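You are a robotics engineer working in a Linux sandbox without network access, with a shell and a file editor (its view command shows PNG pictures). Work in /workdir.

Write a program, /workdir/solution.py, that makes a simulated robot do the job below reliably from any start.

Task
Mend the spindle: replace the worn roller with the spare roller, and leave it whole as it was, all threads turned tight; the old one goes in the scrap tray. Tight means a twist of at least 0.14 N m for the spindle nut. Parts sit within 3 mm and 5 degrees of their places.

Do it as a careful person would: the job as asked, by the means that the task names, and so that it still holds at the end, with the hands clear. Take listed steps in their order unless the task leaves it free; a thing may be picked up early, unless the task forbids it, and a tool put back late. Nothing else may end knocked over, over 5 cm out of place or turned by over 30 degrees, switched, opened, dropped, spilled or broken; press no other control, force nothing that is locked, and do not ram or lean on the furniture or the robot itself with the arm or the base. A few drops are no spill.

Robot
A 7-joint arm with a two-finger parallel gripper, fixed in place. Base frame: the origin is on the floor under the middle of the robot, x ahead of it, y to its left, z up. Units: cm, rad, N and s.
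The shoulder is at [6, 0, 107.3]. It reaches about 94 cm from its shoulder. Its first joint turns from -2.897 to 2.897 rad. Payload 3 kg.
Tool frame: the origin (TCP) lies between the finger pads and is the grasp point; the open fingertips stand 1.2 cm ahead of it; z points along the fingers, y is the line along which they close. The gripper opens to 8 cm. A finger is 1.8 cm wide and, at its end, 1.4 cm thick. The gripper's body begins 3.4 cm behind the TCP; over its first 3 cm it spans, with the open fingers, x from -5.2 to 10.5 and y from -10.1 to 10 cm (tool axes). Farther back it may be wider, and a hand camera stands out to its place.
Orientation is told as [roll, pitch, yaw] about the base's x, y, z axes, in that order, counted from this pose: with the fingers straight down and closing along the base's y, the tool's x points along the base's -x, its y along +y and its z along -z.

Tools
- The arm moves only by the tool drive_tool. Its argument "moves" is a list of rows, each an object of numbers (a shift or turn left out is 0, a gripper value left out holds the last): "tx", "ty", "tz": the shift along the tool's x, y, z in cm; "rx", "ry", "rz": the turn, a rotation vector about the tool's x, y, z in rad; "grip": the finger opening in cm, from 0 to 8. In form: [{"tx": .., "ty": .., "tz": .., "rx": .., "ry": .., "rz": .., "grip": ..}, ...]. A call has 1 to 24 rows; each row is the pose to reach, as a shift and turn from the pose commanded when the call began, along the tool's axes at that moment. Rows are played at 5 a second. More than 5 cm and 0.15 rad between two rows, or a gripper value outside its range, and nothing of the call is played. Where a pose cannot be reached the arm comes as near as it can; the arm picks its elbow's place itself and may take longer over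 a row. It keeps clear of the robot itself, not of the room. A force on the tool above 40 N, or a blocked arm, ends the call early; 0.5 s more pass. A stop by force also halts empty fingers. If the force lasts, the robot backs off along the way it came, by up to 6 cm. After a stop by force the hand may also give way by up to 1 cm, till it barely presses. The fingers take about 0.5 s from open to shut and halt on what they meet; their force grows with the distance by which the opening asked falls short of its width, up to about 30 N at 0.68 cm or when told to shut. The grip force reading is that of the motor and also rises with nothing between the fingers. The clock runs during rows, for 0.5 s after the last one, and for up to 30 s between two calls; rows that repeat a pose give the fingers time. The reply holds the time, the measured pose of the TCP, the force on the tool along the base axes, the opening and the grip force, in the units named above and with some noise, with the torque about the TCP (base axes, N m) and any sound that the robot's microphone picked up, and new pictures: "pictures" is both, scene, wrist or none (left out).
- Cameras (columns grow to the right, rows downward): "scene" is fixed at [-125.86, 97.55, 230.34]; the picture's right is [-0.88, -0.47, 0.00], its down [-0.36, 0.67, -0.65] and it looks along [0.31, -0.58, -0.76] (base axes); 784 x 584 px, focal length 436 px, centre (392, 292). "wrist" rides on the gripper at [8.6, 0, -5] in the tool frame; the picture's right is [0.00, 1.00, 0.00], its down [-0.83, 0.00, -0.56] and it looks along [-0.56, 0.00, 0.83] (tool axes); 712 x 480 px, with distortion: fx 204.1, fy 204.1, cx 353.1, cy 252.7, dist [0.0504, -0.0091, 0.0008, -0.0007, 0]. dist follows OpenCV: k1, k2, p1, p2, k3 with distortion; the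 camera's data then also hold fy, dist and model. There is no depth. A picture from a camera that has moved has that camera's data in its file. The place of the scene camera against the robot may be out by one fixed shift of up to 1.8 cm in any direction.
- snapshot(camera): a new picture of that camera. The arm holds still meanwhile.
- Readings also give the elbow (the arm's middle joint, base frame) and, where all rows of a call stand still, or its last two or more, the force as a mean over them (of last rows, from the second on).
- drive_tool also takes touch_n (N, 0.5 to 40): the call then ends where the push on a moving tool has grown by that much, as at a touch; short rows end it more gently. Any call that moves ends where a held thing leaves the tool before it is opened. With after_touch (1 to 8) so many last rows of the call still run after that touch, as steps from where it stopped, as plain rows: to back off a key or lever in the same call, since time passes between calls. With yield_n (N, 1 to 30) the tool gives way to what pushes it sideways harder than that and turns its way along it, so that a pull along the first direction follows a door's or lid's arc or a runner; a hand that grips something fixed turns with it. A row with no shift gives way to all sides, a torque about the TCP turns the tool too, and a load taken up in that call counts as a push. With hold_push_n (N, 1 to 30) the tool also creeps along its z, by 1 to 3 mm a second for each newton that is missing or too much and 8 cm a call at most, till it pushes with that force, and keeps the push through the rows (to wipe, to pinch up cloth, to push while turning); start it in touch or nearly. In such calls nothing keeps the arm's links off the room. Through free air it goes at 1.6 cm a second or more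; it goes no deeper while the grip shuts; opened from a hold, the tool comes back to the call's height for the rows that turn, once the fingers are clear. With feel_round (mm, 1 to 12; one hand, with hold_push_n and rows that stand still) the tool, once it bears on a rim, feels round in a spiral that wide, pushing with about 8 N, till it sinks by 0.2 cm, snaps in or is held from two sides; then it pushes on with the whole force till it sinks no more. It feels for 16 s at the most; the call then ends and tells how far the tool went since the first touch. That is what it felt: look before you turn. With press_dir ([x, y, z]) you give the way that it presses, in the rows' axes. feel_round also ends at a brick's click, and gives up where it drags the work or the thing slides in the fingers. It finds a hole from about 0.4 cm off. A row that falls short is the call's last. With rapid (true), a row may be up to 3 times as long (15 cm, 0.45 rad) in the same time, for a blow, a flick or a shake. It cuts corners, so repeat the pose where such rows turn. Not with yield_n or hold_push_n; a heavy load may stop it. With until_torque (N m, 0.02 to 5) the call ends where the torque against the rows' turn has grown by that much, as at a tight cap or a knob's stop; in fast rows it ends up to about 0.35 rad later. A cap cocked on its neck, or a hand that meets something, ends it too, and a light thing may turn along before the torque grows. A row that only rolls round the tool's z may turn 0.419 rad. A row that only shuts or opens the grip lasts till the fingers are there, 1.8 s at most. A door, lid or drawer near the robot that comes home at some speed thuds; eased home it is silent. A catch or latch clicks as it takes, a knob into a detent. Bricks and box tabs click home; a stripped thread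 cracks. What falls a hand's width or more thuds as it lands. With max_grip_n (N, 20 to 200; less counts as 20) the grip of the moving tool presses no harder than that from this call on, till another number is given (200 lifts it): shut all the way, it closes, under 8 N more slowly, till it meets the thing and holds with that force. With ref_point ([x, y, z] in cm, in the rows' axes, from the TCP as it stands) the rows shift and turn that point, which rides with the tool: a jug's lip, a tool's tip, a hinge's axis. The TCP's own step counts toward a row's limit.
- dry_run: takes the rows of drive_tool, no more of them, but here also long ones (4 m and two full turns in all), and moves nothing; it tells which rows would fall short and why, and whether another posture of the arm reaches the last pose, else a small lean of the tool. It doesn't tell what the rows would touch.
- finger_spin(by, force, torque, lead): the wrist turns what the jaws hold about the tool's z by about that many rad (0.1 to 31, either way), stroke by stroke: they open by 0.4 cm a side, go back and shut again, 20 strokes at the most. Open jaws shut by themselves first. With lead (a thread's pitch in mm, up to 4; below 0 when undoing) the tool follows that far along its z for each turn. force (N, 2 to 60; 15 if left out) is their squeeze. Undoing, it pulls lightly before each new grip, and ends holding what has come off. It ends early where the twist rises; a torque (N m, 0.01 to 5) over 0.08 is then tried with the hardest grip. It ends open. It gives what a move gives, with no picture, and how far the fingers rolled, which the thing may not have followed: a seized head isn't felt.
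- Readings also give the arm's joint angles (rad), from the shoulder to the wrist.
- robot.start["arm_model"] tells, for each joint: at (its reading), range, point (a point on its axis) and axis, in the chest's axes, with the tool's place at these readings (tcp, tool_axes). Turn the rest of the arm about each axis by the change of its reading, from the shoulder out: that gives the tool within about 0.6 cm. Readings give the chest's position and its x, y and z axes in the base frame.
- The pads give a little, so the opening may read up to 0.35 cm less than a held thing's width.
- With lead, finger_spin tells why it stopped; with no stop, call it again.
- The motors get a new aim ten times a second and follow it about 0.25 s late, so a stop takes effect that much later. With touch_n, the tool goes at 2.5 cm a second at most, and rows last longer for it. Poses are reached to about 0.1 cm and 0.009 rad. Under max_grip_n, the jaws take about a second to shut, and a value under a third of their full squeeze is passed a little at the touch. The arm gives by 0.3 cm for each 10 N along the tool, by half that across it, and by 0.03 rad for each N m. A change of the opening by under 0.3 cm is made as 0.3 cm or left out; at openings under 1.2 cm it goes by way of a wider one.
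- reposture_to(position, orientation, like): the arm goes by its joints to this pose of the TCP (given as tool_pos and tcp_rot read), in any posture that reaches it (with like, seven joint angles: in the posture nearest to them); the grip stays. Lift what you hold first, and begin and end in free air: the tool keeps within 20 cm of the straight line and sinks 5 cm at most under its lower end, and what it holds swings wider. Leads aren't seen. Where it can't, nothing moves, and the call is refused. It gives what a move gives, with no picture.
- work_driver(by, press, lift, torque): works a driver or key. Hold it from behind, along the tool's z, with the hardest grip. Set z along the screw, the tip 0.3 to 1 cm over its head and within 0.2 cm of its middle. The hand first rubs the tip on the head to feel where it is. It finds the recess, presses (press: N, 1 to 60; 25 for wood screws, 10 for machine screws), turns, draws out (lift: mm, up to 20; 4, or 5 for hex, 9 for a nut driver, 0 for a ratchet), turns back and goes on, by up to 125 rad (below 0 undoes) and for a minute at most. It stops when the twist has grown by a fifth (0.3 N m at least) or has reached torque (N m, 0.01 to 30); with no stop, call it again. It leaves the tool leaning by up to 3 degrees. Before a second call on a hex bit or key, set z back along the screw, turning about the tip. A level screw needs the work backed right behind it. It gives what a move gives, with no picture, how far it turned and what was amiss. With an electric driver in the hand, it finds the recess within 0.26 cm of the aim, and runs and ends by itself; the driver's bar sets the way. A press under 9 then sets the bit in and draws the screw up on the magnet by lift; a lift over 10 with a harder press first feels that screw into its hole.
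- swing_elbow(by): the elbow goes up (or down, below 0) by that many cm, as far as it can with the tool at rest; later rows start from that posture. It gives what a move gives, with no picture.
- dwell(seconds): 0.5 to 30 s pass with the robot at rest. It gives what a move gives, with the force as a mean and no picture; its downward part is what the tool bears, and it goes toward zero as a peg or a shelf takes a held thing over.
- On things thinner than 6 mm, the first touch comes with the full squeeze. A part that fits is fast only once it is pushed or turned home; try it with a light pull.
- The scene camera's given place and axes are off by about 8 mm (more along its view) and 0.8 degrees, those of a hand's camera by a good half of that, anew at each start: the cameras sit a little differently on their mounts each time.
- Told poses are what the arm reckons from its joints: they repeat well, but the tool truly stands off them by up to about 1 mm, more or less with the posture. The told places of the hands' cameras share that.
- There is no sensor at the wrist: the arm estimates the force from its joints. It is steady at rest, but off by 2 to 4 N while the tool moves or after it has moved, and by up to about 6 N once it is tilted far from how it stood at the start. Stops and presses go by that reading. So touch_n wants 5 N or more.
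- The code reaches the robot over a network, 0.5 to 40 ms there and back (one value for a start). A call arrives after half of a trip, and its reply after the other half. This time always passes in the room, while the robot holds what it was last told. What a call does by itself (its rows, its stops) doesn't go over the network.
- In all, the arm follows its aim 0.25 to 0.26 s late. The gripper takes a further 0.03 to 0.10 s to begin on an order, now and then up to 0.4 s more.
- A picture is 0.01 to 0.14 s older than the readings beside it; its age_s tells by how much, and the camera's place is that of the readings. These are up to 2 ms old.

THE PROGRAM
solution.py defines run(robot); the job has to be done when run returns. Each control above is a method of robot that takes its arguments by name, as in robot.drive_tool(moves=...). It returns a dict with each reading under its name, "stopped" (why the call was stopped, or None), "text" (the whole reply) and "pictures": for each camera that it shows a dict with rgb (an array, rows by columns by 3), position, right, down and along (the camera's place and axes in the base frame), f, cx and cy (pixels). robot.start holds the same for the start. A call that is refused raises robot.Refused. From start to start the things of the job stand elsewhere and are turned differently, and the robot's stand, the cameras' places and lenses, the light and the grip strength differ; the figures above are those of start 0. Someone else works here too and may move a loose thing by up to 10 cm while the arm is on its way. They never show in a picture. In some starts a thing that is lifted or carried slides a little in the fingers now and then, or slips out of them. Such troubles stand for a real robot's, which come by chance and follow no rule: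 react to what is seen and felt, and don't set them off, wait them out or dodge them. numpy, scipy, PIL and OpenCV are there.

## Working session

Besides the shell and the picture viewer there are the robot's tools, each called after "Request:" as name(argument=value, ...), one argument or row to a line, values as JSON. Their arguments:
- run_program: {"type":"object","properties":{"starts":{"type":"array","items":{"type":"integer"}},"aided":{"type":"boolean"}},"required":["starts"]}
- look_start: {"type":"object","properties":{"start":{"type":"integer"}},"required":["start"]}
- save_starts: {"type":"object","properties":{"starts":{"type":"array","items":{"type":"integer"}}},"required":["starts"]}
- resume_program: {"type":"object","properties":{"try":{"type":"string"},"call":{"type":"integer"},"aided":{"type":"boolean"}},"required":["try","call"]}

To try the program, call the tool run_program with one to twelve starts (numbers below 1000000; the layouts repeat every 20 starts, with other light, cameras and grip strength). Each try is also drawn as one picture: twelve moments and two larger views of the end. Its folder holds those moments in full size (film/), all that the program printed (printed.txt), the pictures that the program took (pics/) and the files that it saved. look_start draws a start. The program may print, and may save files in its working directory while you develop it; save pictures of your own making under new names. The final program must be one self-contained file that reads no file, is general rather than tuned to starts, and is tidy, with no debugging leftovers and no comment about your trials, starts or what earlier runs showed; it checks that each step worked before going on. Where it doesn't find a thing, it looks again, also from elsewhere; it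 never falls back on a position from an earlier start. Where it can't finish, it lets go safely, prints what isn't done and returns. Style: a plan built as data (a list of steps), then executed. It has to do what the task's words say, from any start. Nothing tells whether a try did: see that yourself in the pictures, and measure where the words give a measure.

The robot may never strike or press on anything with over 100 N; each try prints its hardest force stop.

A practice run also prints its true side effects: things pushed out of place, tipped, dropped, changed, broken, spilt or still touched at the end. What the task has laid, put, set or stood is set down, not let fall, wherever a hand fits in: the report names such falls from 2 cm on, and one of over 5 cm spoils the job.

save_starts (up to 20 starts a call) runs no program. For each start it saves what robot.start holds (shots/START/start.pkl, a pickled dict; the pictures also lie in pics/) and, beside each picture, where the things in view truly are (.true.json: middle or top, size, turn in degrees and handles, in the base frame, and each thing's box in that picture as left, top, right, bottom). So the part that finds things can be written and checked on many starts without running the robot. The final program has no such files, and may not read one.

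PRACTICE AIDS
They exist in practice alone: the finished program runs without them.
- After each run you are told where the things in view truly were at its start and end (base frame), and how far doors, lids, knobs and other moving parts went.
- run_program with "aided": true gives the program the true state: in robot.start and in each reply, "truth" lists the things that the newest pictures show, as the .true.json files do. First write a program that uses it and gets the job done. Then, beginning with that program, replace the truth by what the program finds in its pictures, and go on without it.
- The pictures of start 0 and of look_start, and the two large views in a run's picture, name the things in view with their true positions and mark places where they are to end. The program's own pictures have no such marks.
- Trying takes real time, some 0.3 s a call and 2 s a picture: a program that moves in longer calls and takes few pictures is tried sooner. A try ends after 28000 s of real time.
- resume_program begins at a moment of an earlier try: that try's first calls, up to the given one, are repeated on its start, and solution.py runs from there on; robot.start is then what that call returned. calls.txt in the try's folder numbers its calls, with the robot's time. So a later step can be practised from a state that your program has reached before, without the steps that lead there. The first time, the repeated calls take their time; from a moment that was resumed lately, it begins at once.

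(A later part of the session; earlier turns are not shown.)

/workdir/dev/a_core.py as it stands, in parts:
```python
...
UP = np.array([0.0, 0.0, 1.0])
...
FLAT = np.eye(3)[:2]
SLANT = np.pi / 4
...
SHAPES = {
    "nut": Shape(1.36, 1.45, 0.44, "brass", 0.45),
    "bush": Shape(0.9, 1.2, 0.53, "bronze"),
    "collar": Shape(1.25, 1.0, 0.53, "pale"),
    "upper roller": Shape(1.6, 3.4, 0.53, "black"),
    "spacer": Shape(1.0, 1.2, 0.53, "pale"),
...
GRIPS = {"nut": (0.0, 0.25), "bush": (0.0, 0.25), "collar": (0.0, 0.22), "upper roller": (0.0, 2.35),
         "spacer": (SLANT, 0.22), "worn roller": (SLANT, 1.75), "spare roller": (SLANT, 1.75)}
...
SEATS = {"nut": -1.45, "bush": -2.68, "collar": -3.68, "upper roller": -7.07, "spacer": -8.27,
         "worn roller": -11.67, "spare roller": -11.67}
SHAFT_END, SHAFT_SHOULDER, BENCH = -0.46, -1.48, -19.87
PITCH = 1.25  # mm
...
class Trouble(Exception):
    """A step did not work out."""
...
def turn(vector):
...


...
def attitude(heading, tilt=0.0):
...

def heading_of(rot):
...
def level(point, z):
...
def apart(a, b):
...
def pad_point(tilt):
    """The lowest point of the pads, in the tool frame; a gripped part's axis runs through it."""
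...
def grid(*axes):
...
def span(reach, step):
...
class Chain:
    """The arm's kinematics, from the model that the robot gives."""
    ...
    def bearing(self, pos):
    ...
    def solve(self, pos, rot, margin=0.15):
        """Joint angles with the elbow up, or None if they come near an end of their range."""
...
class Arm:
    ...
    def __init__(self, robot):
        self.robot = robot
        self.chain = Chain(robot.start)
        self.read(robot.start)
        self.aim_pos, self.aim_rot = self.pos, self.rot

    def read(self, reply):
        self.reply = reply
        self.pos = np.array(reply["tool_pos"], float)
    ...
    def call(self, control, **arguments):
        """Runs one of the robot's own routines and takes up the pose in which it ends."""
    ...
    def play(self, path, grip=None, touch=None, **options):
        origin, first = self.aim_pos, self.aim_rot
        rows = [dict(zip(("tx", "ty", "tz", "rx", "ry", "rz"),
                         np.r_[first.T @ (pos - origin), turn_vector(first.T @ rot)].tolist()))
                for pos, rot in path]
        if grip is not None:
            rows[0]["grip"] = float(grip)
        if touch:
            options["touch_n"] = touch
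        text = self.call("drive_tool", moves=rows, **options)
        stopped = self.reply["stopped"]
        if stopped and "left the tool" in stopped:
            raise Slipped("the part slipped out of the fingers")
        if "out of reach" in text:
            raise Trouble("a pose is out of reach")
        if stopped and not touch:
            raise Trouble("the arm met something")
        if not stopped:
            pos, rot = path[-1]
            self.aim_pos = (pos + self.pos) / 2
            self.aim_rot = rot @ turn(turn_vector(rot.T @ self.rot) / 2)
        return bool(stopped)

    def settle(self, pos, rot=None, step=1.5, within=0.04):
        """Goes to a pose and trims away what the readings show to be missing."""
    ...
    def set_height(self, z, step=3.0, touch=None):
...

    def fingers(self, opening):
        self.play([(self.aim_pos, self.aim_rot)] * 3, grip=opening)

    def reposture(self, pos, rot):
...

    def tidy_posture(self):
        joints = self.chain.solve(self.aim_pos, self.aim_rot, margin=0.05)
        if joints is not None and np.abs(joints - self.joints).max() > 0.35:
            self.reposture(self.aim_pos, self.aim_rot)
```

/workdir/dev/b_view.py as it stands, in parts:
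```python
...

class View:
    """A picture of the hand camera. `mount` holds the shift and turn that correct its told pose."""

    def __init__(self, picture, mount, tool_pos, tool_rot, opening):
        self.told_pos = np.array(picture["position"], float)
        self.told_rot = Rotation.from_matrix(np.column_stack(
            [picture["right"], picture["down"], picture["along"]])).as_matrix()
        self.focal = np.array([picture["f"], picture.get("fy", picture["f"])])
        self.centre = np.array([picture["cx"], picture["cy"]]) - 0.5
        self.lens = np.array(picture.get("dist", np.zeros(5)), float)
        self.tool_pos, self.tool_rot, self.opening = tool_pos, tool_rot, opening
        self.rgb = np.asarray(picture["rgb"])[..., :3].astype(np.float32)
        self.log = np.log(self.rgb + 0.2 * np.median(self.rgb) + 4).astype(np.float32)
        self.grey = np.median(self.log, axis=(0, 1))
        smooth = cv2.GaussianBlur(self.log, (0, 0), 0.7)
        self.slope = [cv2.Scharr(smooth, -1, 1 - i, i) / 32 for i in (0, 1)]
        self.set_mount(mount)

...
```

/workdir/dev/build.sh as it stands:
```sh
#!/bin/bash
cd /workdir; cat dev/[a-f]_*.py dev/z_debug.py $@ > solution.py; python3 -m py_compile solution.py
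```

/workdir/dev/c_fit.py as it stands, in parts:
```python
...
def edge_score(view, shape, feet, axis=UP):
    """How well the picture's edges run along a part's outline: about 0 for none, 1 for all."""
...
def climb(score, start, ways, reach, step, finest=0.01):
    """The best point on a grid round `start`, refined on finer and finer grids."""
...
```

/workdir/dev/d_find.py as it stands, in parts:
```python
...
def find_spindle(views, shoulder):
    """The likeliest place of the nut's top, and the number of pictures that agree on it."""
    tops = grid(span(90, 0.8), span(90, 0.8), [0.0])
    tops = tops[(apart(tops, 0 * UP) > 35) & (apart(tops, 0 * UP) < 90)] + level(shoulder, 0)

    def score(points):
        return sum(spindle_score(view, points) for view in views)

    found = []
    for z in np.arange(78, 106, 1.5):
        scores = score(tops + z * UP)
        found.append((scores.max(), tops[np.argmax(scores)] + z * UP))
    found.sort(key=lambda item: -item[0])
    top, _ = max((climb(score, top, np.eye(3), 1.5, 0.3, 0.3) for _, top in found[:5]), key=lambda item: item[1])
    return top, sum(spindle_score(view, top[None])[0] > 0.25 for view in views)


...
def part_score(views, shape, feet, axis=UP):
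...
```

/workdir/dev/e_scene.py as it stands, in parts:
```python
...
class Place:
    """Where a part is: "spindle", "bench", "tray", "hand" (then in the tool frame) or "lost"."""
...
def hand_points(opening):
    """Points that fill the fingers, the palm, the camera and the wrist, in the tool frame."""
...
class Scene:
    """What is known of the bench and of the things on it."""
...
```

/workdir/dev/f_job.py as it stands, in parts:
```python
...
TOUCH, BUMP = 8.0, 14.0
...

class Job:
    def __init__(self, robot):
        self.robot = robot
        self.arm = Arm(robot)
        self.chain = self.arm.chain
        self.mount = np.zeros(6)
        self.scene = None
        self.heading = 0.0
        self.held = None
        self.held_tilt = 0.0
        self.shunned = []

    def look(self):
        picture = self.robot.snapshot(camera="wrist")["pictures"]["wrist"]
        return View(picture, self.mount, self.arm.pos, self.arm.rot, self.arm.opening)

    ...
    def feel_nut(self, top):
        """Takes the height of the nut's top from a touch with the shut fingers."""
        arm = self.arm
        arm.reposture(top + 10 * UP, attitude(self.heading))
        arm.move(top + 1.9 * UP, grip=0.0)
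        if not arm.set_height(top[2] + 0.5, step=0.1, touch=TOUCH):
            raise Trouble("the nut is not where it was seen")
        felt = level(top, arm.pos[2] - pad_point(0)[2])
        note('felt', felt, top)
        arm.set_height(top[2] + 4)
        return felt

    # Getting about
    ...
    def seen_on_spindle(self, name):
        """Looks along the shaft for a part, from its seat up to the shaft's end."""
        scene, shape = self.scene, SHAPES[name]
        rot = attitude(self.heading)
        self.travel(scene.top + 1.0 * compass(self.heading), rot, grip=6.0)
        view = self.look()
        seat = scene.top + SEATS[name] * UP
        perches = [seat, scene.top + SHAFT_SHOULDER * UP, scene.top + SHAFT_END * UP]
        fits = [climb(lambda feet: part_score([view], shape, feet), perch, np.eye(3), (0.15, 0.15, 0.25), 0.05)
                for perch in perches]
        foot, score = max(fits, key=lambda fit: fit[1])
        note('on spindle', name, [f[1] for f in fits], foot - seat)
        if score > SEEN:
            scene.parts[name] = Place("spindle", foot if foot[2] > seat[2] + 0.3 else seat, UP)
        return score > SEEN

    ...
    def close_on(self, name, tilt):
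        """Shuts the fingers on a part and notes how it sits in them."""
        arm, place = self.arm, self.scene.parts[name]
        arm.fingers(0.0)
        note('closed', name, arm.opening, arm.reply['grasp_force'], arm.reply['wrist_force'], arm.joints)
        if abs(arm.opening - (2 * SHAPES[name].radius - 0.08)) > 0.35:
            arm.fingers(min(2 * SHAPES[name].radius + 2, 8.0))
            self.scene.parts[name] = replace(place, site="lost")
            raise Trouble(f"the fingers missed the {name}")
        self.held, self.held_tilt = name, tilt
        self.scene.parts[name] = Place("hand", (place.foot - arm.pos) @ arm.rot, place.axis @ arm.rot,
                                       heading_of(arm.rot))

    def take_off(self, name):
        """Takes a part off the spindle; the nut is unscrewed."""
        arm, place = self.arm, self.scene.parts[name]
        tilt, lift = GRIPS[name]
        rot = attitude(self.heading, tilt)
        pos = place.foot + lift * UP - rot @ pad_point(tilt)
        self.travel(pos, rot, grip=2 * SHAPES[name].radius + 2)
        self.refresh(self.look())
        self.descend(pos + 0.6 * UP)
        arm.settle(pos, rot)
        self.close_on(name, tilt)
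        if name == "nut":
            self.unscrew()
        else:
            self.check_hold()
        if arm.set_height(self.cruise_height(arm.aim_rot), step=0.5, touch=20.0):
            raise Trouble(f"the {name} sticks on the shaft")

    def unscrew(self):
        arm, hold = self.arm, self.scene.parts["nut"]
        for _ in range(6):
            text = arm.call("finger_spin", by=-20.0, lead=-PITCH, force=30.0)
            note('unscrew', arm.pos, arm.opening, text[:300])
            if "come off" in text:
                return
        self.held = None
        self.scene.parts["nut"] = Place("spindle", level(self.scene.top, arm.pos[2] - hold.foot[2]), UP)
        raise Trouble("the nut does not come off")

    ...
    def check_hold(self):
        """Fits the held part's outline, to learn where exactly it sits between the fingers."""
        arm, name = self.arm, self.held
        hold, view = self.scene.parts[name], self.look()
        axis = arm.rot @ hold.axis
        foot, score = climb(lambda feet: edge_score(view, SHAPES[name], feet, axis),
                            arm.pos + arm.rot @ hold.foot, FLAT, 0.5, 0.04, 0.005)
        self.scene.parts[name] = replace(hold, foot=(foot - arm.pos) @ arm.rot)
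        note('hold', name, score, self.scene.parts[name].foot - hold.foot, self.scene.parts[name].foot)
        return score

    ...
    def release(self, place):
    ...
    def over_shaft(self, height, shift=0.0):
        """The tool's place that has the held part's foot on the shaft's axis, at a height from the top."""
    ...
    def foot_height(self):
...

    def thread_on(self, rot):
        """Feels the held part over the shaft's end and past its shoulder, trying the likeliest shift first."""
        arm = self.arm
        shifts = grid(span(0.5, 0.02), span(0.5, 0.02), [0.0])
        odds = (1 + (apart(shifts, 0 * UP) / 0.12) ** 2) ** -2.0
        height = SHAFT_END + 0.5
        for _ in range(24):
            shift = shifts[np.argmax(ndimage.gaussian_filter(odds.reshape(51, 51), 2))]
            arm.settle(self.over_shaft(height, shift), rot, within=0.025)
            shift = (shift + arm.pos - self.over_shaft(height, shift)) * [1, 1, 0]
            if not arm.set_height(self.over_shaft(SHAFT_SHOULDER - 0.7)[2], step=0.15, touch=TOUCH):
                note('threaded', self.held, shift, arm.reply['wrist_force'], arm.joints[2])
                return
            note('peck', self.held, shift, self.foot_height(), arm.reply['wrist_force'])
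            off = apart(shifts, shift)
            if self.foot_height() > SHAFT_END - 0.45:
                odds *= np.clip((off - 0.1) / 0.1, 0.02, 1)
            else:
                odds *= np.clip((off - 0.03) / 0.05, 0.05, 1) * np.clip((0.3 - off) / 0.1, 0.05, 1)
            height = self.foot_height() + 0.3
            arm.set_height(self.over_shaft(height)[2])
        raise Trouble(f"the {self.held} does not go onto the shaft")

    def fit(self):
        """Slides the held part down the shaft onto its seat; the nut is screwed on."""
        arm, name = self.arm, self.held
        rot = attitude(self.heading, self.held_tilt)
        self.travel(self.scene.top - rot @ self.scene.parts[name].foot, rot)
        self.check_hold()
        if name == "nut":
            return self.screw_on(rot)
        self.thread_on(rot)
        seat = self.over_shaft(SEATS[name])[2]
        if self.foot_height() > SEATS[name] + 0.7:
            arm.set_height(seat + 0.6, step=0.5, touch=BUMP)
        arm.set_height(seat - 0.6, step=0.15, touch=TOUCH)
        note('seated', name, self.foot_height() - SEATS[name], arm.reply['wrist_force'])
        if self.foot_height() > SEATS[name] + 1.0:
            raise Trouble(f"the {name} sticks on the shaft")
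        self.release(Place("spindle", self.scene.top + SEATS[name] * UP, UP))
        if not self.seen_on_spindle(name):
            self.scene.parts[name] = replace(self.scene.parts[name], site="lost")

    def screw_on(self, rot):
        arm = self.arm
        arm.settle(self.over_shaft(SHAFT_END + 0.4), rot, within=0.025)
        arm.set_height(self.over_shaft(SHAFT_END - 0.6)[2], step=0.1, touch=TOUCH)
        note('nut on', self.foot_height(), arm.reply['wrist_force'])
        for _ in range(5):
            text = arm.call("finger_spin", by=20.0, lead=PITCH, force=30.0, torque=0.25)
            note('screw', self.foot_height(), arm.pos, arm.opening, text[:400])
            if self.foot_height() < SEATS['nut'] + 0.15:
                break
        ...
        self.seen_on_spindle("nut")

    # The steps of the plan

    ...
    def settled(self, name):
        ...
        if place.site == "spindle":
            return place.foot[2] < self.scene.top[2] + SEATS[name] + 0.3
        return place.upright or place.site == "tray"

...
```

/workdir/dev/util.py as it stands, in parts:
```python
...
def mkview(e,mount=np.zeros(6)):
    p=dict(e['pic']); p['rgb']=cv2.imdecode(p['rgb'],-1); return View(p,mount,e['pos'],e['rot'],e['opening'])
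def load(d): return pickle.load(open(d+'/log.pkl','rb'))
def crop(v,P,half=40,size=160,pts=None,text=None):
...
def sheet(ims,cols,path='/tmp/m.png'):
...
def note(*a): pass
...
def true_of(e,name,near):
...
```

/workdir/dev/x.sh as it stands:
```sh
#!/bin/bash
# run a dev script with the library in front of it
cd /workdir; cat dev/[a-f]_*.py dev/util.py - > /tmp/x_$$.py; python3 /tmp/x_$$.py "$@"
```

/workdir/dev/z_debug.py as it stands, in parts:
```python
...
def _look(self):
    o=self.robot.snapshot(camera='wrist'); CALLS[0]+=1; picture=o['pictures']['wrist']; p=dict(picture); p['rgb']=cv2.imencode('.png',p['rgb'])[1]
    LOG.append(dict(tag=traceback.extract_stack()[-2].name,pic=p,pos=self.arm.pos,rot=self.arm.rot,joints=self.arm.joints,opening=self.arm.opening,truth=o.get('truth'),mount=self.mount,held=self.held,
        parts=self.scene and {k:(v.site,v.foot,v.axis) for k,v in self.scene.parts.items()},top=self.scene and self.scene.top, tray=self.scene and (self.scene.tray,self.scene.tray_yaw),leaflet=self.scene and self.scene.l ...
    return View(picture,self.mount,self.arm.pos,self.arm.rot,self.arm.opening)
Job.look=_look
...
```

```bash
cd /workdir; python3 - <<'EOF'
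p='/workdir/dev/a_core.py'
s=open(p).read()
s=s.replace("SHAFT_END, SHAFT_SHOULDER, BENCH = -0.46,","SHAFT_END, SHAFT_SHOULDER, BENCH = -0.35,")
s=s.replace('''        self.aim_pos, self.aim_rot = self.pos, self.rot

    def read''','''        self.aim_pos, self.aim_rot = self.pos, self.rot
        self.held_width = 0.0

    def read''')
s=s.replace('''        if stopped and "left the tool" in stopped:
''','''        if "left the tool" in (stopped or "") or self.opening < self.held_width - 0.6:
''')
s=s.replace('''    def fingers(self, opening):
''','''    def fingers(self, opening):
        self.held_width = 0.0
''')
a=s.index("    def tidy_posture")
s=s[:a].rstrip()+"\n"
open(p,'w').write(s)

p='/workdir/dev/b_view.py'
s=open(p).read()
a=s.index("class View"); b=s.index("        self.focal =")
s=s[:a]+'''def told_pose(picture):
    axes = np.column_stack([picture["right"], picture["down"], picture["along"]])
    return np.array(picture["position"], float), Rotation.from_matrix(axes).as_matrix()


class View:
    """A picture of the hand camera.

    `mount` holds the shift and turn that correct the camera's told pose, and `tool` the tool's pose
    in the told camera frame.
    """

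    def __init__(self, picture, mount, tool, opening):
        self.told_pos, self.told_rot = told_pose(picture)
        self.tool_pos, self.tool_rot = self.told_pos + self.told_rot @ tool[0], self.told_rot @ tool[1]
        self.opening = opening
'''+s[b:]
s=s.replace("        self.tool_pos, self.tool_rot, self.opening = tool_pos, tool_rot, opening\n","")
open(p,'w').write(s)

p='/workdir/dev/util.py'
s=open(p).read()
s=s.replace("return View(p,mount,e['pos'],e['rot'],e['opening'])","a,b=told_pose(p); return View(p,mount,e.get('tool') or ((e['pos']-a)@b,b.T@e['rot']),e['opening'])")
open(p,'w').write(s)
p='/workdir/dev/z_debug.py'
s=open(p).read()
s=s.replace("View(picture,self.mount,self.arm.pos,self.arm.rot,self.arm.opening)","View(picture,self.mount,self.tool,self.arm.opening)").replace("mount=self.mount,","mount=self.mount,tool=self.tool,")
open(p,'w').write(s)

p='/workdir/dev/f_job.py'
s=open(p).read()
s=s.replace('''        self.mount = np.zeros(6)
''','''        eye, axes = told_pose(robot.start["pictures"]["wrist"])
        self.tool = ((self.arm.pos - eye) @ axes, axes.T @ self.arm.rot)
        self.mount = np.zeros(6)
''')
s=s.replace("View(picture, self.mount, self.arm.pos, self.arm.rot, self.arm.opening)","View(picture, self.mount, self.tool, self.arm.opening)")
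s=s.replace("        self.shunned = []\n\n    def look","        self.shunned = []\n        self.nut_tight = False\n\n    def look")
s=s.replace("        return felt\n","        return top\n")
s=s.replace("        self.held, self.held_tilt = name, tilt\n","        self.held, self.held_tilt, arm.held_width = name, tilt, arm.opening\n")
s=s.replace('''            self.unscrew()
        else:
            self.check_hold()
''','''            self.unscrew()
''')
s=s.replace("note('unscrew', arm.pos, arm.opening, text[:300])","note('unscrew', arm.pos, arm.opening, arm.reply['stopped'])")
s=s.replace('''        axis = arm.rot @ hold.axis
        foot, score = climb(lambda feet: edge_score(view, SHAPES[name], feet, axis),
                            arm.pos + arm.rot @ hold.foot, FLAT, 0.5, 0.04, 0.005)
        self.scene.parts[name] = replace(hold, foot=(foot - arm.pos) @ arm.rot)''','''        axis = view.tool_rot @ hold.axis
        foot, score = climb(lambda feet: edge_score(view, SHAPES[name], feet, axis),
                            view.tool_pos + view.tool_rot @ hold.foot, FLAT, 0.5, 0.04, 0.005)
        self.scene.parts[name] = replace(hold, foot=(foot - view.tool_pos) @ view.tool_rot)''')
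a=s.index("    def thread_on"); b=s.index("    def fit(self)")
s=s[:a]+'''    def peck(self, rot, shift, start, end, step):
        """Lowers the held part beside the shaft's axis; gives the shift it had and the height of a touch."""
        arm = self.arm
        if self.foot_height() < start - 0.1:
            arm.set_height(self.over_shaft(start)[2])
        arm.settle(self.over_shaft(start, shift), rot, within=0.025)
        shift = (arm.pos - self.over_shaft(start)) * [1, 1, 0]
        touched = arm.set_height(self.over_shaft(end)[2], step=step, touch=TOUCH)
        note('peck', self.held, shift, touched, self.foot_height(), arm.reply['wrist_force'], arm.joints[2])
        return shift, self.foot_height() if touched else None

    def thread_on(self, rot):
        """Feels the held part over the shaft's end and past its shoulder."""
        guess, start = Guess(), SHAFT_END + 0.5
        for _ in range(24):
            shift, height = self.peck(rot, guess.best(), start, SHAFT_SHOULDER - 0.7, 0.15)
            if height is None:
                return
            guess.missed(shift, *((0.15, np.inf) if height > SHAFT_END - 0.5 else (0.055, 0.25)))
            start = height + 0.3
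        raise Trouble(f"the {self.held} does not go onto the shaft")

'''+s[b:]
s=s.replace('''class Job:
''','''class Guess:
    """The odds of where, beside the place aimed at, a held part's bore lines up with the shaft."""

    def __init__(self):
        self.shifts = grid(span(0.6, 0.02), span(0.6, 0.02), [0.0])
        self.odds = (1 + (apart(self.shifts, 0 * UP) / 0.12) ** 2) ** -2.0

    def best(self):
        return self.shifts[np.argmax(ndimage.gaussian_filter(self.odds.reshape(61, 61), 2))]

    def missed(self, shift, least, most):
        """Takes in a try that was off by between `least` and `most`."""
        off = apart(self.shifts, shift)
        self.odds *= np.clip(0.5 + np.minimum(off - least, most - off) / 0.06, 0.04, 1)


class Job:
''')
a=s.index("    def screw_on"); b=s.index("    # The steps of the plan")
s=s[:a]+'''    def centre_nut(self, rot):
        """Feels for the place where the nut sinks onto the chamfer, well below the shaft's flat end."""
        guess, start = Guess(), SHAFT_END + 0.5
        _, flat = self.peck(rot, 0.45 * rot[:, 1], start, SHAFT_END - 0.9, 0.1)
        for _ in range(16 if flat is not None else 0):
            shift, height = self.peck(rot, guess.best(), flat + 0.25, flat - 0.9, 0.1)
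            if height is not None and height < flat - 0.19:
                return
            guess.missed(shift, *((0.07, 0.22) if height is not None and height < flat - 0.06 else (0.14, np.inf)))
        raise Trouble("the nut does not find the shaft's end")

    def start_nut(self, rot):
        """Gives the nut its first turn without letting go, and tells by a light pull whether it caught."""
        arm = self.arm
        self.centre_nut(rot)
        axis = arm.pos + arm.rot @ self.scene.parts["nut"].foot
        arm_pos, arm_rot = arm.pos - 0.12 * UP, arm.rot
        path = [(axis + turn(-UP * angle) @ (arm_pos - axis) - UP * angle * PITCH / (20 * np.pi),
                 turn(-UP * angle) @ arm_rot) for angle in np.arange(33) * 0.13]
        arm.play(path[:17])
        arm.play(path[17:])
        low = arm.pos[2]
        note('first turn', self.foot_height(), arm.reply['wrist_force'], arm.reply['wrist_torque'], arm.joints)
        caught = arm.set_height(low + 0.8, step=0.08, touch=6.0) and arm.pos[2] < low + 0.3
        note('pull', caught, arm.pos[2] - low, arm.reply['wrist_force'])
        if caught:
            arm.set_height(low)
        return caught

    def screw_on(self, rot):
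        arm, scene = self.arm, self.scene
        if not self.start_nut(rot):
            raise Trouble("the nut does not catch the thread")
        self.release(Place("spindle", scene.top + self.foot_height() * UP, UP))
        tcp = scene.parts["nut"].foot + (GRIPS["nut"][1] + pad_point(0)[2]) * UP
        arm.settle(tcp, rot)
        for torque in (0.28, 0.28, 0.28, 0.2, 0.2):
            text = arm.call("finger_spin", by=20.0, lead=PITCH, force=30.0, torque=torque)
            foot = scene.parts["nut"].foot + (arm.pos[2] - tcp[2]) * UP
            note('screw', foot - scene.top, arm.reply['stopped'], arm.reply.get('fingers rolled'))
            if "nothing" in (arm.reply["stopped"] or ""):
                break
            if "twist" in (arm.reply["stopped"] or ""):
                self.nut_tight = True
                break
        if not self.seen_on_spindle("nut"):
            scene.parts["nut"] = replace(scene.parts["nut"], site="lost")

'''+s[b:]
s=s.replace('''            return place.foot[2] < self.scene.top[2] + SEATS[name] + 0.3''','''            return place.foot[2] < self.scene.top[2] + SEATS[name] + 0.3 and (name != "nut" or self.nut_tight)''')
s=s.replace('''        fits = [climb(lambda feet: part_score([view], shape, feet), perch, np.eye(3), (0.15, 0.15, 0.25), 0.05)
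                for perch in perches]''','''        fits = [climb(lambda feet: part_score([view], shape, feet), perch, FLAT, reach, 0.05)
                for perch, reach in zip(perches, (0.15, 0.2, 0.4))]''')
open(p,'w').write(s)
EOF
dev/build.sh
```

```text
(no output)
```

Request:
run_program(
  starts=[1,2,3,4],
  aided=true,
)

```text
start 1: the program ran to its end; ended at 823 s after 302 calls; force stops 0; side effects: none; picture: runs/014_start1/film.png
truly, at the start (base frame, cm): rubber roller middle [14.3, 56.7, 79.3], turned -45.0 degrees; nylon spacer middle [14.3, 56.7, 81.6], turned -45.0 degrees; spare roller middle [33.4, 38.1, 75.7], turned 23.0 degrees; nylon spacer middle [14.3, 56.7, 86.2], turned -45.0 degrees; rubber roller middle [14.3, 56.7, 88.5], turned -45.0 degrees; steel collar middle [14.3, 56.7, 90.7], turned -45.0 degrees; bronze bush middle [14.3, 56.7, 91.8], turned -45.0 degrees; spindle nut middle [14.3, 56.7, 93.1], turned -45.0 degrees; worn roller middle [14.3, 56.7, 83.9], turned -45.0 degrees; scrap tray top [3.7, 67.3, 74.4], turned -45.0 degrees; diary middle [39.6, 33.2, 74.8], turned -47.0 degrees; jotter middle [31.3, 24.9, 74.8], turned -42.0 degrees
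truly, at the end (base frame, cm): rubber roller middle [14.3, 56.7, 79.3], turned -45.0 degrees; nylon spacer middle [14.3, 56.7, 81.6], turned -45.0 degrees; spare roller middle [14.3, 56.7, 83.9], turned 26.0 degrees; nylon spacer middle [14.3, 56.7, 86.2], turned -46.0 degrees; rubber roller middle [14.3, 56.7, 88.5], turned -51.0 degrees; steel collar middle [14.3, 56.7, 90.7], turned -56.0 degrees; bronze bush middle [14.3, 56.7, 91.8], turned -45.0 degrees; spindle nut middle [14.3, 56.7, 93.1], turned -54.0 degrees; worn roller middle [3.4, 67.0, 76.1], turned -38.0 degrees; scrap tray top [3.7, 67.3, 74.4], turned -45.0 degrees; scrap tray middle [3.7, 67.3, 75.5], turned -45.0 degrees; leaflet middle [47.4, 71.2, 87.3], turned -34.0 degrees
truly, parts that move: brown mailer left inner wall turns from 90 (shut) to 0 (open) degrees: 0 at the start, 0 to 0 on the way, 0 at the end; brown mailer left wall top turns from 90 (shut) to 0 (open) degrees: 0 at the start, 0 to 0 on the way, 0 at the end; brown mailer left outer wall turns from 90 (shut) to 0 (open) degrees: -0 at the start, -0 to -0 on the way, -0 at the end; brown mailer left back ear turns from 90 (shut) to 0 (open) degrees: 0 at the start, 0 to 0 on the way, 0 at the end
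The spindle is mended.

start 2: the program ran to its end; ended at 435 s after 130 calls; force stops 0; side effects: none; picture: runs/014_start2/film.png
truly, at the start (base frame, cm): rubber roller middle [0.0, 70.2, 79.3], turned 0.0 degrees; spare roller middle [10.5, 75.7, 75.7], turned 52.0 degrees; rubber roller middle [0.0, 70.2, 88.5], turned 0.0 degrees; spindle nut middle [0.0, 70.2, 93.1], turned 0.0 degrees; worn roller middle [0.0, 70.2, 83.9], turned 0.0 degrees; scrap tray top [-0.9, 59.4, 74.4], turned -162.0 degrees; jotter middle [34.5, 59.7, 74.8], turned 3.0 degrees
truly, at the end (base frame, cm): rubber roller middle [0.0, 70.2, 79.3], turned 0.0 degrees; nylon spacer middle [0.0, 70.2, 81.6], turned 0.0 degrees; spare roller middle [10.5, 75.7, 75.7], turned 52.0 degrees; nylon spacer middle [-12.0, 55.3, 74.6], turned 25.0 degrees; rubber roller middle [-16.6, 62.7, 75.7], turned 14.0 degrees; steel collar middle [19.6, 68.7, 74.5], turned -16.0 degrees; bronze bush middle [15.0, 61.3, 74.6], turned -12.0 degrees; spindle nut middle [-16.5, 74.7, 74.7], turned 2.0 degrees; worn roller middle [-1.0, 59.4, 76.1], turned 38.0 degrees; scrap tray top [-0.9, 59.5, 74.4], turned -162.0 degrees; scrap tray middle [-0.9, 59.5, 75.5], turned -162.0 degrees; diary middle [34.5, 71.5, 74.8], turned -2.0 degrees; jotter middle [34.5, 59.7, 74.8], turned 3.0 degrees; leaflet middle [13.0, 103.6, 87.3], turned -6.0 degrees; planner middle [34.5, 83.3, 74.8], turned 4.0 degrees
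truly, parts that move: brown mailer left inner wall turns from 90 (shut) to 0 (open) degrees: 0 at the start, 0 to 0 on the way, 0 at the end; brown mailer left outer wall turns from 90 (shut) to 0 (open) degrees: -0 at the start, -0 to -0 on the way, -0 at the end; brown mailer left back ear turns from 90 (shut) to 0 (open) degrees: 0 at the start, 0 to 0 on the way, 0 at the end; brown mailer left lid wing turns from 90 (shut) to 0 (open) degrees: 0 at the start, 0 to 0 on the way, 0 at the end
Stopped: a pose is out of reach. Not done: fit the spare roller; put back the spacer; put back the upper roller; put back the collar; put back the bush; screw the nut tight; take the hand away

start 3: the program ran to its end; ended at 626 s after 249 calls; force stops 0; side effects: none; picture: runs/014_start3/film.png
truly, at the start (base frame, cm): rubber roller middle [63.8, 35.5, 79.3], turned -45.0 degrees; spare roller middle [54.4, 42.9, 75.7], turned -141.0 degrees; rubber roller middle [63.8, 35.5, 88.5], turned -45.0 degrees; steel collar middle [63.8, 35.5, 90.7], turned -45.0 degrees; bronze bush middle [63.8, 35.5, 91.8], turned -45.0 degrees; spindle nut middle [63.8, 35.5, 93.1], turned -45.0 degrees; worn roller middle [63.8, 35.5, 83.9], turned -45.0 degrees; scrap tray top [78.1, 26.9, 74.4], turned -145.0 degrees
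truly, at the end (base frame, cm): rubber roller middle [63.8, 35.5, 79.3], turned -45.0 degrees; nylon spacer middle [63.8, 35.5, 81.6], turned -45.0 degrees; spare roller middle [63.8, 35.5, 83.9], turned -102.0 degrees; nylon spacer middle [63.8, 35.5, 86.2], turned -48.0 degrees; rubber roller middle [63.8, 35.5, 88.5], turned -45.0 degrees; steel collar middle [59.5, 31.7, 75.2], turned -101.0 degrees; bronze bush middle [48.9, 32.5, 74.6], turned -11.0 degrees; spindle nut middle [59.4, 23.5, 74.7], turned -112.0 degrees; worn roller middle [78.2, 26.8, 76.1], turned -20.0 degrees; scrap tray top [78.1, 26.9, 74.4], turned -145.0 degrees; scrap tray middle [78.1, 26.9, 75.5], turned -145.0 degrees
truly, parts that move: brown mailer left inner wall turns from 90 (shut) to 0 (open) degrees: 0 at the start, 0 to 0 on the way, 0 at the end; brown mailer left wall top turns from 90 (shut) to 0 (open) degrees: 0 at the start, 0 to 0 on the way, 0 at the end; brown mailer left outer wall turns from 90 (shut) to 0 (open) degrees: -0 at the start, -0 to -0 on the way, -0 at the end; brown mailer left back ear turns from 90 (shut) to 0 (open) degrees: 0 at the start, 0 to 0 on the way, 0 at the end
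Stopped: there is no room to grip the collar. Not done: put back the collar; put back the bush; screw the nut tight; take the hand away

start 4: the program ran to its end; ended at 426 s after 132 calls; force stops 0; side effects: none; picture: runs/014_start4/film.png
truly, at the start (base frame, cm): rubber roller middle [63.8, 42.6, 79.3], turned -45.0 degrees; spare roller middle [68.0, 49.4, 75.7], turned 29.0 degrees; rubber roller middle [63.8, 42.6, 88.5], turned -45.0 degrees; steel collar middle [63.8, 42.6, 90.7], turned -45.0 degrees; bronze bush middle [63.8, 42.6, 91.8], turned -45.0 degrees; spindle nut middle [63.8, 42.6, 93.1], turned -45.0 degrees; worn roller middle [63.8, 42.6, 83.9], turned -45.0 degrees; scrap tray top [53.2, 53.2, 74.4], turned -45.0 degrees
truly, at the end (base frame, cm): rubber roller middle [63.8, 42.6, 79.3], turned -45.0 degrees; nylon spacer middle [63.8, 42.6, 81.6], turned -45.0 degrees; spare roller middle [68.0, 49.4, 75.7], turned 29.0 degrees; nylon spacer middle [42.8, 45.6, 74.6], turned -30.0 degrees; rubber roller middle [48.8, 38.1, 75.7], turned -15.0 degrees; steel collar middle [54.9, 29.1, 74.5], turned -51.0 degrees; bronze bush middle [62.4, 29.2, 74.6], turned -91.0 degrees; spindle nut middle [71.3, 32.1, 74.7], turned -49.0 degrees; worn roller middle [53.0, 52.9, 76.1], turned -9.0 degrees; scrap tray top [53.2, 53.2, 74.4], turned -45.0 degrees; scrap tray middle [53.2, 53.2, 75.5], turned -45.0 degrees; leaflet middle [93.7, 55.2, 87.3], turned -48.0 degrees
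truly, parts that move: brown mailer left inner wall turns from 90 (shut) to 0 (open) degrees: 0 at the start, 0 to 0 on the way, 0 at the end; brown mailer left outer wall turns from 90 (shut) to 0 (open) degrees: -0 at the start, -0 to -0 on the way, -0 at the end; brown mailer left back ear turns from 90 (shut) to 0 (open) degrees: 0 at the start, 0 to 0 on the way, 0 at the end; brown mailer left front ear turns from 90 (shut) to 0 (open) degrees: -0 at the start, -0 to -0 on the way, -0 at the end; brown mailer left lid wing turns from 90 (shut) to 0 (open) degrees: 0 at the start, 0 to 0 on the way, 0 at the end
Stopped: there is no room to grip the spare roller. Not done: fit the spare roller; put back the spacer; put back the upper roller; put back the collar; put back the bush; screw the nut tight; take the hand away
```

```bash
cd /workdir; grep -E "felt|peck|SLIP|TROUBLE|EVENT|pull|first|screw|missing|search" runs/014_start1/notes.txt | cut -c1-200; echo; for s in 2 4; do grep felt runs/014_start$s/notes.txt; grep -v refit runs/014_start$s/notes.txt | tail -7 | cut -c1-200; echo; done;  grep -E "felt|peck|SLIP|TROUBLE|EVENT|missing|search|hold|spindle" runs/014_start3/notes.txt | cut -c1-200
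```

```text
c30 p12 t46 felt [14.27 56.73 93.86] [14.27 56.73 93.97]
c37 p13 t120 unscrew [14.26 56.72 94.33] 4.260 None
c38 p13 t191 unscrew [14.25 56.73 94.74] 4.170 None
c39 p13 t234 EVENT finger_spin it has come off its thread and is still held [14.24 56.71 95.44] []
c39 p13 t234 unscrew [14.24 56.71 95.44] 2.660 it has come off its thread and is still held
c148 p35 t449 peck spare roller [0.01 0.00 0.00] False -2.160 [1.10 -0.30 3.80] 0.010
c171 p40 t490 peck spacer [0.00 -0.02 -0.00] False -2.091 [-0.40 -3.50 5.70] 0.215
c196 p45 t529 peck upper roller [-0.01 -0.00 -0.00] False -2.150 [-0.90 1.30 0.40] 0.080
c212 p49 t555 EVENT drive_tool stopped in row 10: the held thing left the tool; the commanded pose is now the measured one [18.76 44.80 86.58] ['heard: thud']
c212 p49 t555 SLIP collar [18.76 44.80 86.58]
c216 p50 t561 search collar 0.814 [18.72 44.79 74.10] [0.00 0.00 1.00]
c233 p54 t594 peck collar [-0.01 0.02 0.00] False -2.109 [0.70 0.60 1.20] 0.120
c256 p59 t629 peck bush [0.03 -0.04 -0.00] False -2.150 [-0.10 0.40 0.60] 0.136
c278 p64 t661 peck nut [0.19 -0.40 0.00] True -0.430 [-0.20 0.40 1.00] 0.152
c284 p64 t667 peck nut [0.08 -0.05 0.00] True -0.650 [-0.60 0.70 2.50] 0.155
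c286 p64 t674 first turn -0.730 [-2.90 3.70 4.10] [-0.22 0.10 -0.01] [1.69 0.24 -0.27 2.11 0.09 0.80 2.01]
c287 p64 t676 pull True 0.000 [-1.30 3.30 -0.10]
c295 p64 t751 screw [0.00 0.00 -1.10] None 19.548
c296 p64 t816 EVENT finger_spin the twist at the wrist rose to the torque asked for [14.27 56.70 93.98] []
c296 p64 t816 screw [0.00 0.00 -1.44] the twist at the wrist rose to the torque asked for 13.788

c30 p12 t47 felt [-0.07 70.21 93.84] [-0.07 70.21 93.82]
c120 p29 t413 choose worn roller 5.487 [-0.83 59.90 77.59] -0.417
c122 p30 t419 choose worn roller 5.487 [-0.95 59.65 77.59] -0.417
c124 p30 t425 set down worn roller [0.04 0.00 0.25] [0.70 0.20 0.50]
c127 p31 t428 choose spare roller 5.216 [10.57 75.76 77.19] -4.827
c129 p31 t434 TROUBLE spare roller a pose is out of reach
c129 p31 t434 choose spare roller 5.216 [10.57 75.76 77.19] -4.827
c130 p31 t435 TROUBLE spare roller a pose is out of reach

c30 p12 t47 felt [63.72 42.67 93.80] [63.72 42.67 93.74]
c128 p30 t422 set down worn roller [-0.01 -0.04 0.18] [4.60 0.20 1.80]
c131 p31 t424 choose spare roller inf None False
c131 p31 t424 choose spare roller inf None False
c131 p31 t424 TROUBLE spare roller there is no room to grip the spare roller
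c132 p31 t426 choose spare roller inf None False
c132 p31 t426 choose spare roller inf None False
c132 p31 t426 TROUBLE spare roller there is no room to grip the spare roller

c38 p16 t73 felt [63.75 35.47 93.84] [63.75 35.47 93.87]
c47 p17 t267 EVENT finger_spin it has come off its thread and is still held [63.71 35.41 95.25] []
c50 p18 t274 hold nut 0.623 [0.11 -0.05 0.00] [0.11 -0.05 1.47]
c67 p21 t304 hold bush 0.495 [0.12 -0.05 0.00] [0.11 -0.04 1.37]
c81 p24 t332 hold collar 0.401 [0.08 -0.09 -0.00] [0.05 -0.08 1.43]
c95 p27 t361 hold upper roller 0.527 [0.09 -0.08 -0.00] [0.06 -0.09 3.55]
c112 p30 t396 hold spacer 0.317 [-0.03 -0.06 -0.03] [-1.13 -0.07 1.32]
c144 p38 t464 hold spare roller 0.597 [-0.04 -0.07 -0.04] [-2.17 -0.04 2.41]
c147 p39 t470 hold spare roller 0.482 [-0.00 -0.00 -0.00] [-2.17 -0.04 2.41]
c152 p39 t476 peck spare roller [-0.02 0.03 -0.00] False -2.160 [-0.60 0.30 -1.40] -0.157
c158 p40 t487 on spindle spare roller [0.57 -0.05 -0.03] [0.00 -0.08 0.00]
c170 p43 t505 hold spacer 0.616 [-0.00 -0.03 -0.00] [-1.09 -0.04 1.39]
c173 p44 t512 hold spacer 0.328 [-0.01 -0.07 -0.01] [-1.10 -0.11 1.38]
c178 p44 t518 peck spacer [-0.03 -0.11 0.00] True -1.519 [-0.80 -0.50 0.10] -0.049
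c184 p44 t523 peck spacer [-0.01 -0.04 -0.00] True -1.520 [-0.70 0.00 0.80] -0.047
c190 p44 t529 peck spacer [0.07 0.03 0.00] False -2.120 [-1.50 1.40 -2.10] -0.047
c196 p45 t539 on spindle spacer [0.49 0.16 0.20] [0.02 -0.06 0.00]
c209 p48 t556 hold upper roller 0.539 [-0.06 -0.09 -0.00] [-0.08 -0.08 3.60]
c212 p49 t562 hold upper roller 0.558 [0.01 0.01 0.00] [-0.08 -0.07 3.60]
c217 p49 t569 peck upper roller [0.03 -0.02 -0.00] False -2.010 [2.50 2.90 0.50] 0.115
c223 p50 t577 on spindle upper roller [0.57 -0.06 -0.03] [0.03 -0.03 0.00]
c232 p53 t592 hold collar 0.417 [-0.08 -0.07 -0.00] [-0.05 -0.07 1.41]
c234 p53 t598 EVENT drive_tool stopped in row 8: the held thing left the tool; the commanded pose is now the measured one [62.77 34.55 96.74] ['heard: thud']
c234 p53 t598 SLIP collar [62.77 34.55 96.74]
c238 p54 t602 on spindle collar [0.17 0.17 0.19] [0.08 -0.26 3.33]
c240 p55 t604 search collar 0.646 [38.37 15.53 75.25] [-0.50 0.87 0.00]
c249 p58 t626 search collar 0.516 [77.68 48.59 75.25] [-0.50 0.87 0.00]
c249 p58 t626 TROUBLE collar there is no room to grip the collar
c249 p58 t626 TROUBLE collar there is no room to grip the collar
```

```bash
cd /workdir; cat >> dev/util.py <<'EOF'
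def mkscene(e):
    s=Scene.__new__(Scene); s.top=e['top']; s.base=s.top+BENCH*UP; s.tray,s.tray_yaw=e['tray']; s.leaflet=e['leaflet']
    s.parts={k:Place(*v) for k,v in e['parts'].items()}; return s
EOF
dev/x.sh <<'EOF'
D=load('runs/014_start4'); ch=Chain(D['start']); print(ch.low,ch.high)
e=D['log'][-1]; s=mkscene(e); f=s.parts['spare roller'].foot
for tilt,lift in ((0,1.4),(-.3,1.4),(.4,1.4),(SLANT,1.75)):
    o=''
    for w in np.arange(-5.5,.78,.21):
        rot=attitude(ch.bearing(f)+w,tilt); pos=f+lift*UP-rot@pad_point(tilt); g=s.gap(pos+hand_points(5.2)@rot.T,'spare roller')
        if g>0: o+=f' {w:.2f}:{g:.1f}{"+" if ch.solve(pos,rot,.05) is not None else "-"}{"+" if ch.solve(level(pos,98.4),rot,.05) is not None else "-"}'
    print(tilt,o)
D=load('runs/014_start2'); e=D['log'][-1]; s=mkscene(e); f=s.parts['spare roller'].foot;ch=Chain(D['start'])
for w in np.linspace(-.4,-4.83,12):
    t=(w+.4)/-4.43; p=np.array([-.9,59.6,97.8])*(1-t)+t*level(f,97.8); print(round(w,2),ch.solve(p,attitude(ch.bearing(p)+w,.64+.14*t),-1))
EOF
tail -3 runs/014_start2/calls.txt; ls runs/014_start3/film
```

```text
[-2.862 -1.728 -2.862  0.105 -2.862 -0.576 -3.648] [2.862 1.728 2.862 3.037 2.862 3.124 2.077]
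0  -5.50:0.0-- -0.04:0.1-- 0.17:0.6-- 0.38:0.7-- 0.59:0.5--
-0.3  -5.50:0.8-- -5.29:0.4-- -0.25:0.8-- -0.04:1.1-- 0.17:1.1-- 0.38:1.3-- 0.59:1.1--
0.4 
0.7853981633974483  -3.40:0.8-- -3.19:1.3-- -2.98:1.6-- -2.77:1.5-- -2.56:1.7-- -2.35:1.0-- -2.14:0.0--
-0.4 [ 1.625  0.152  0.     2.281 -1.129  0.221 -1.747]
-0.8 [ 1.716  0.198  0.     2.17  -1.038  0.559 -1.441]
-1.21 [ 1.78   0.306  0.     1.982 -0.877  0.896 -1.221]
-1.61 [ 1.8    0.463  0.     1.713 -0.709  1.225 -1.027]
-2.01 [ 1.779  0.67   0.     1.355 -0.551  1.558 -0.832]
-2.41 None
-2.82 None
-3.22 None
-3.62 None
-4.02 None
-4.43 None
-4.83 [1.343 0.823 0.    1.168 0.813 1.312 1.231]
128 429.4 s drive_tool
129 434.0 s drive_tool
130 434.9 s drive_tool
00_0s.png
01_20s.png
02_41s.png
03_54s.png
04_73s.png
05_223s.png
06_297s.png
07_352s.png
08_415s.png
09_462s.png
10_541s.png
11_626s.png
```

View /workdir/runs/014_start3/film.png

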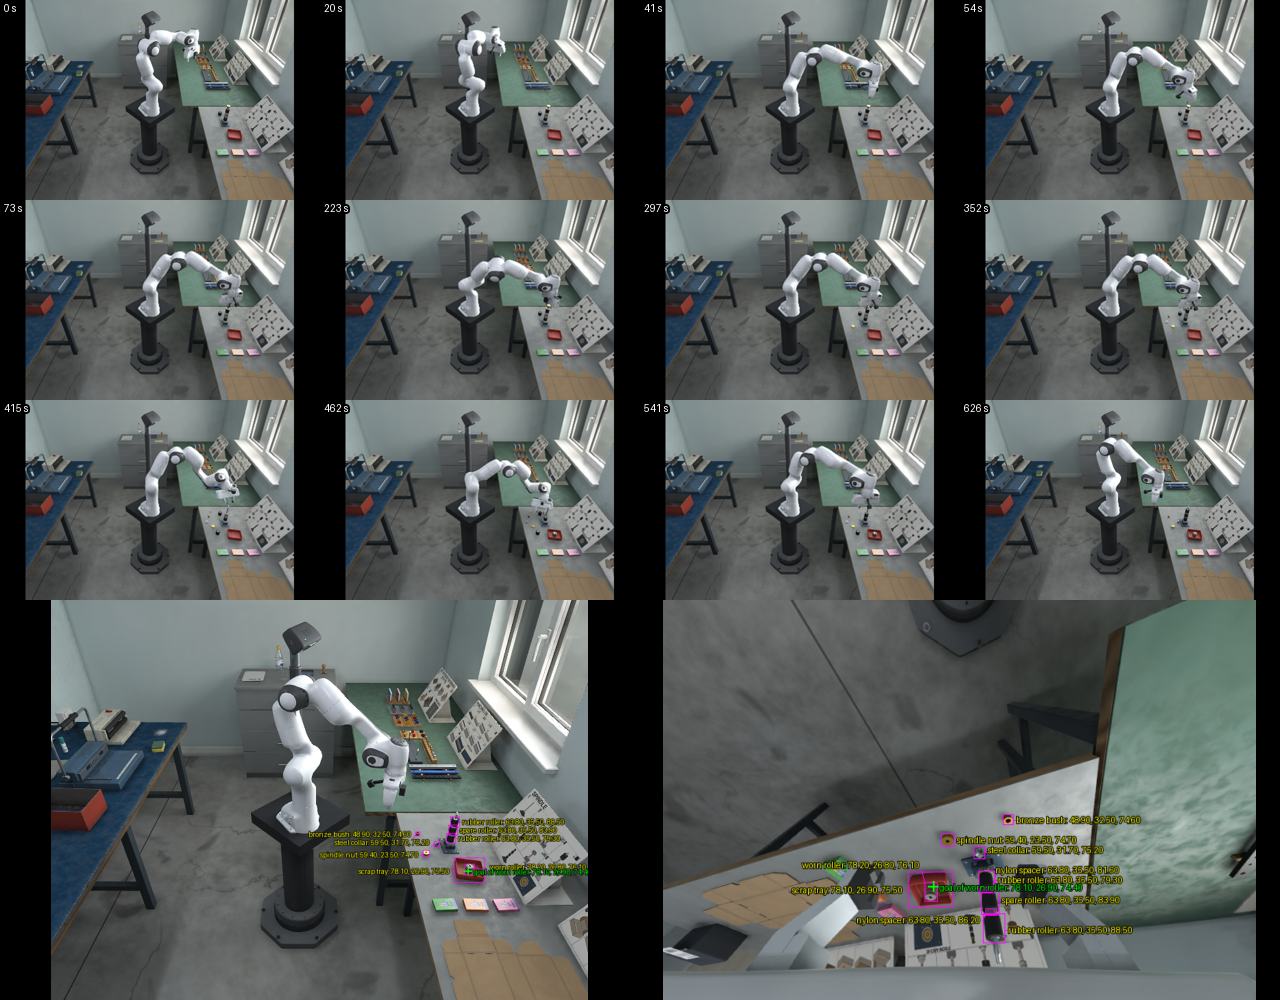

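```bash
cd /workdir; grep -E "collar" runs/014_start1/notes.txt | grep -v refit | cut -c1-200; grep -E "closed collar|hold collar" runs/014_start3/notes.txt runs/011_start0/notes.txt | cut -c1-200; grep "set down bush\|choose bush" runs/014_start1/notes.txt | head -3; dev/x.sh <<'EOF'
ims=[]
for d in ('runs/014_start1','runs/014_start3','runs/011_start0'):
  for i,e in enumerate(load(d)['log']):
    if e['held']=='collar':
        v=mkview(e,e['mount']); _,f,a=e['parts']['collar']; t=true_of(e,'collar',e['pos'])
        ims.append(crop(v,e['pos']+e['rot']@f+0.5*UP,45,300,None,f"{d[-6:]} {i} z{e['pos'][2]:.2f} {t['centre'][2]} y{t['yaw']} t{t['tilt']} h{np.degrees(heading_of(e['rot'])):.0f}"))
sheet(ims,5)
EOF
```

```text
c77 p19 t299 closed collar 2.440 29.100 [-0.10 1.40 0.60] [1.34 0.28 0.08 2.13 -0.04 0.73 -2.07]
c78 p19 t302 choose collar 4.685 [18.79 44.72 75.47] -2.100
c80 p20 t305 hold collar 0.368 [0.11 -0.03 -0.00] [0.09 -0.02 1.37]
c82 p20 t316 set down collar [-0.06 0.10 -0.01] [0.70 -0.40 1.70]
c202 p46 t537 choose collar -4.858 [18.73 44.83 75.52] -2.101
c204 p47 t540 choose collar -4.858 [18.73 44.83 75.52] -2.101
c210 p48 t553 closed collar 2.440 29.500 [0.80 0.80 -0.30] [1.30 0.46 -0.00 2.46 0.01 0.22 -1.05]
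c211 p49 t553 hold collar 0.376 [0.08 0.05 0.00] [0.08 0.02 1.43]
c212 p49 t555 SLIP collar [18.76 44.80 86.58]
c216 p50 t561 search collar 0.814 [18.72 44.79 74.10] [0.00 0.00 1.00]
c216 p50 t561 choose collar 2.003 [18.72 44.79 75.52] -2.100
c218 p51 t568 choose collar 2.003 [18.72 44.79 75.52] -2.100
c224 p52 t581 closed collar 2.440 29.400 [-0.30 0.80 1.50] [1.26 0.46 0.03 2.47 -0.04 0.21 -1.02]
c225 p53 t581 hold collar 0.377 [0.10 0.07 -0.00] [0.11 0.02 1.42]
c228 p54 t587 hold collar 0.452 [-0.16 0.05 -0.00] [-0.06 0.07 1.42]
c233 p54 t594 peck collar [-0.01 0.02 0.00] False -2.109 [0.70 0.60 1.20] 0.120
c235 p54 t597 seated collar -0.029 [0.70 0.40 0.60]
c239 p55 t601 on spindle collar [0.45 0.12 0.16] [0.10 0.14 0.00]
runs/014_start3/notes.txt:c78 p23 t326 closed collar 2.500 40.500 [-0.10 0.10 0.90] [0.48 0.56 0.09 1.68 -0.06 0.91 -2.06]
runs/014_start3/notes.txt:c81 p24 t332 hold collar 0.401 [0.08 -0.09 -0.00] [0.05 -0.08 1.43]
runs/014_start3/notes.txt:c231 p52 t592 closed collar 2.500 40.200 [1.10 0.60 -0.10] [0.43 0.55 0.06 2.27 -0.09 0.33 -1.82]
runs/014_start3/notes.txt:c232 p53 t592 hold collar 0.417 [-0.08 -0.07 -0.00] [-0.05 -0.07 1.41]
runs/011_start0/notes.txt:c80 p21 t308 closed collar 2.460 30.000 [-0.30 0.00 1.30] [0.71 0.12 0.06 2.36 -0.01 0.66 -2.08]
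runs/011_start0/notes.txt:c81 p22 t308 hold collar 0.225 [0.27 -0.07 0.00] [0.26 -0.05 1.45]
runs/011_start0/notes.txt:c84 p23 t314 hold collar 0.465 [-0.06 0.11 -0.00] [0.20 0.06 1.45]
runs/011_start0/notes.txt:c239 p54 t592 closed collar 2.460 30.100 [0.70 -0.40 1.40] [0.59 0.41 -0.10 2.60 0.28 0.15 -2.93]
runs/011_start0/notes.txt:c240 p55 t592 hold collar 0.460 [0.07 0.01 -0.00] [0.10 0.01 1.38]
runs/011_start0/notes.txt:c243 p56 t599 hold collar 0.383 [-0.07 0.04 -0.00] [0.04 0.05 1.38]
c59 p16 t268 choose bush 4.633 [0.77 49.19 75.53] -1.050
c63 p17 t282 set down bush [0.04 0.02 0.03] [-0.90 0.60 -0.10]
c239 p55 t601 choose bush -4.250 [0.91 49.27 75.55] -1.047
```

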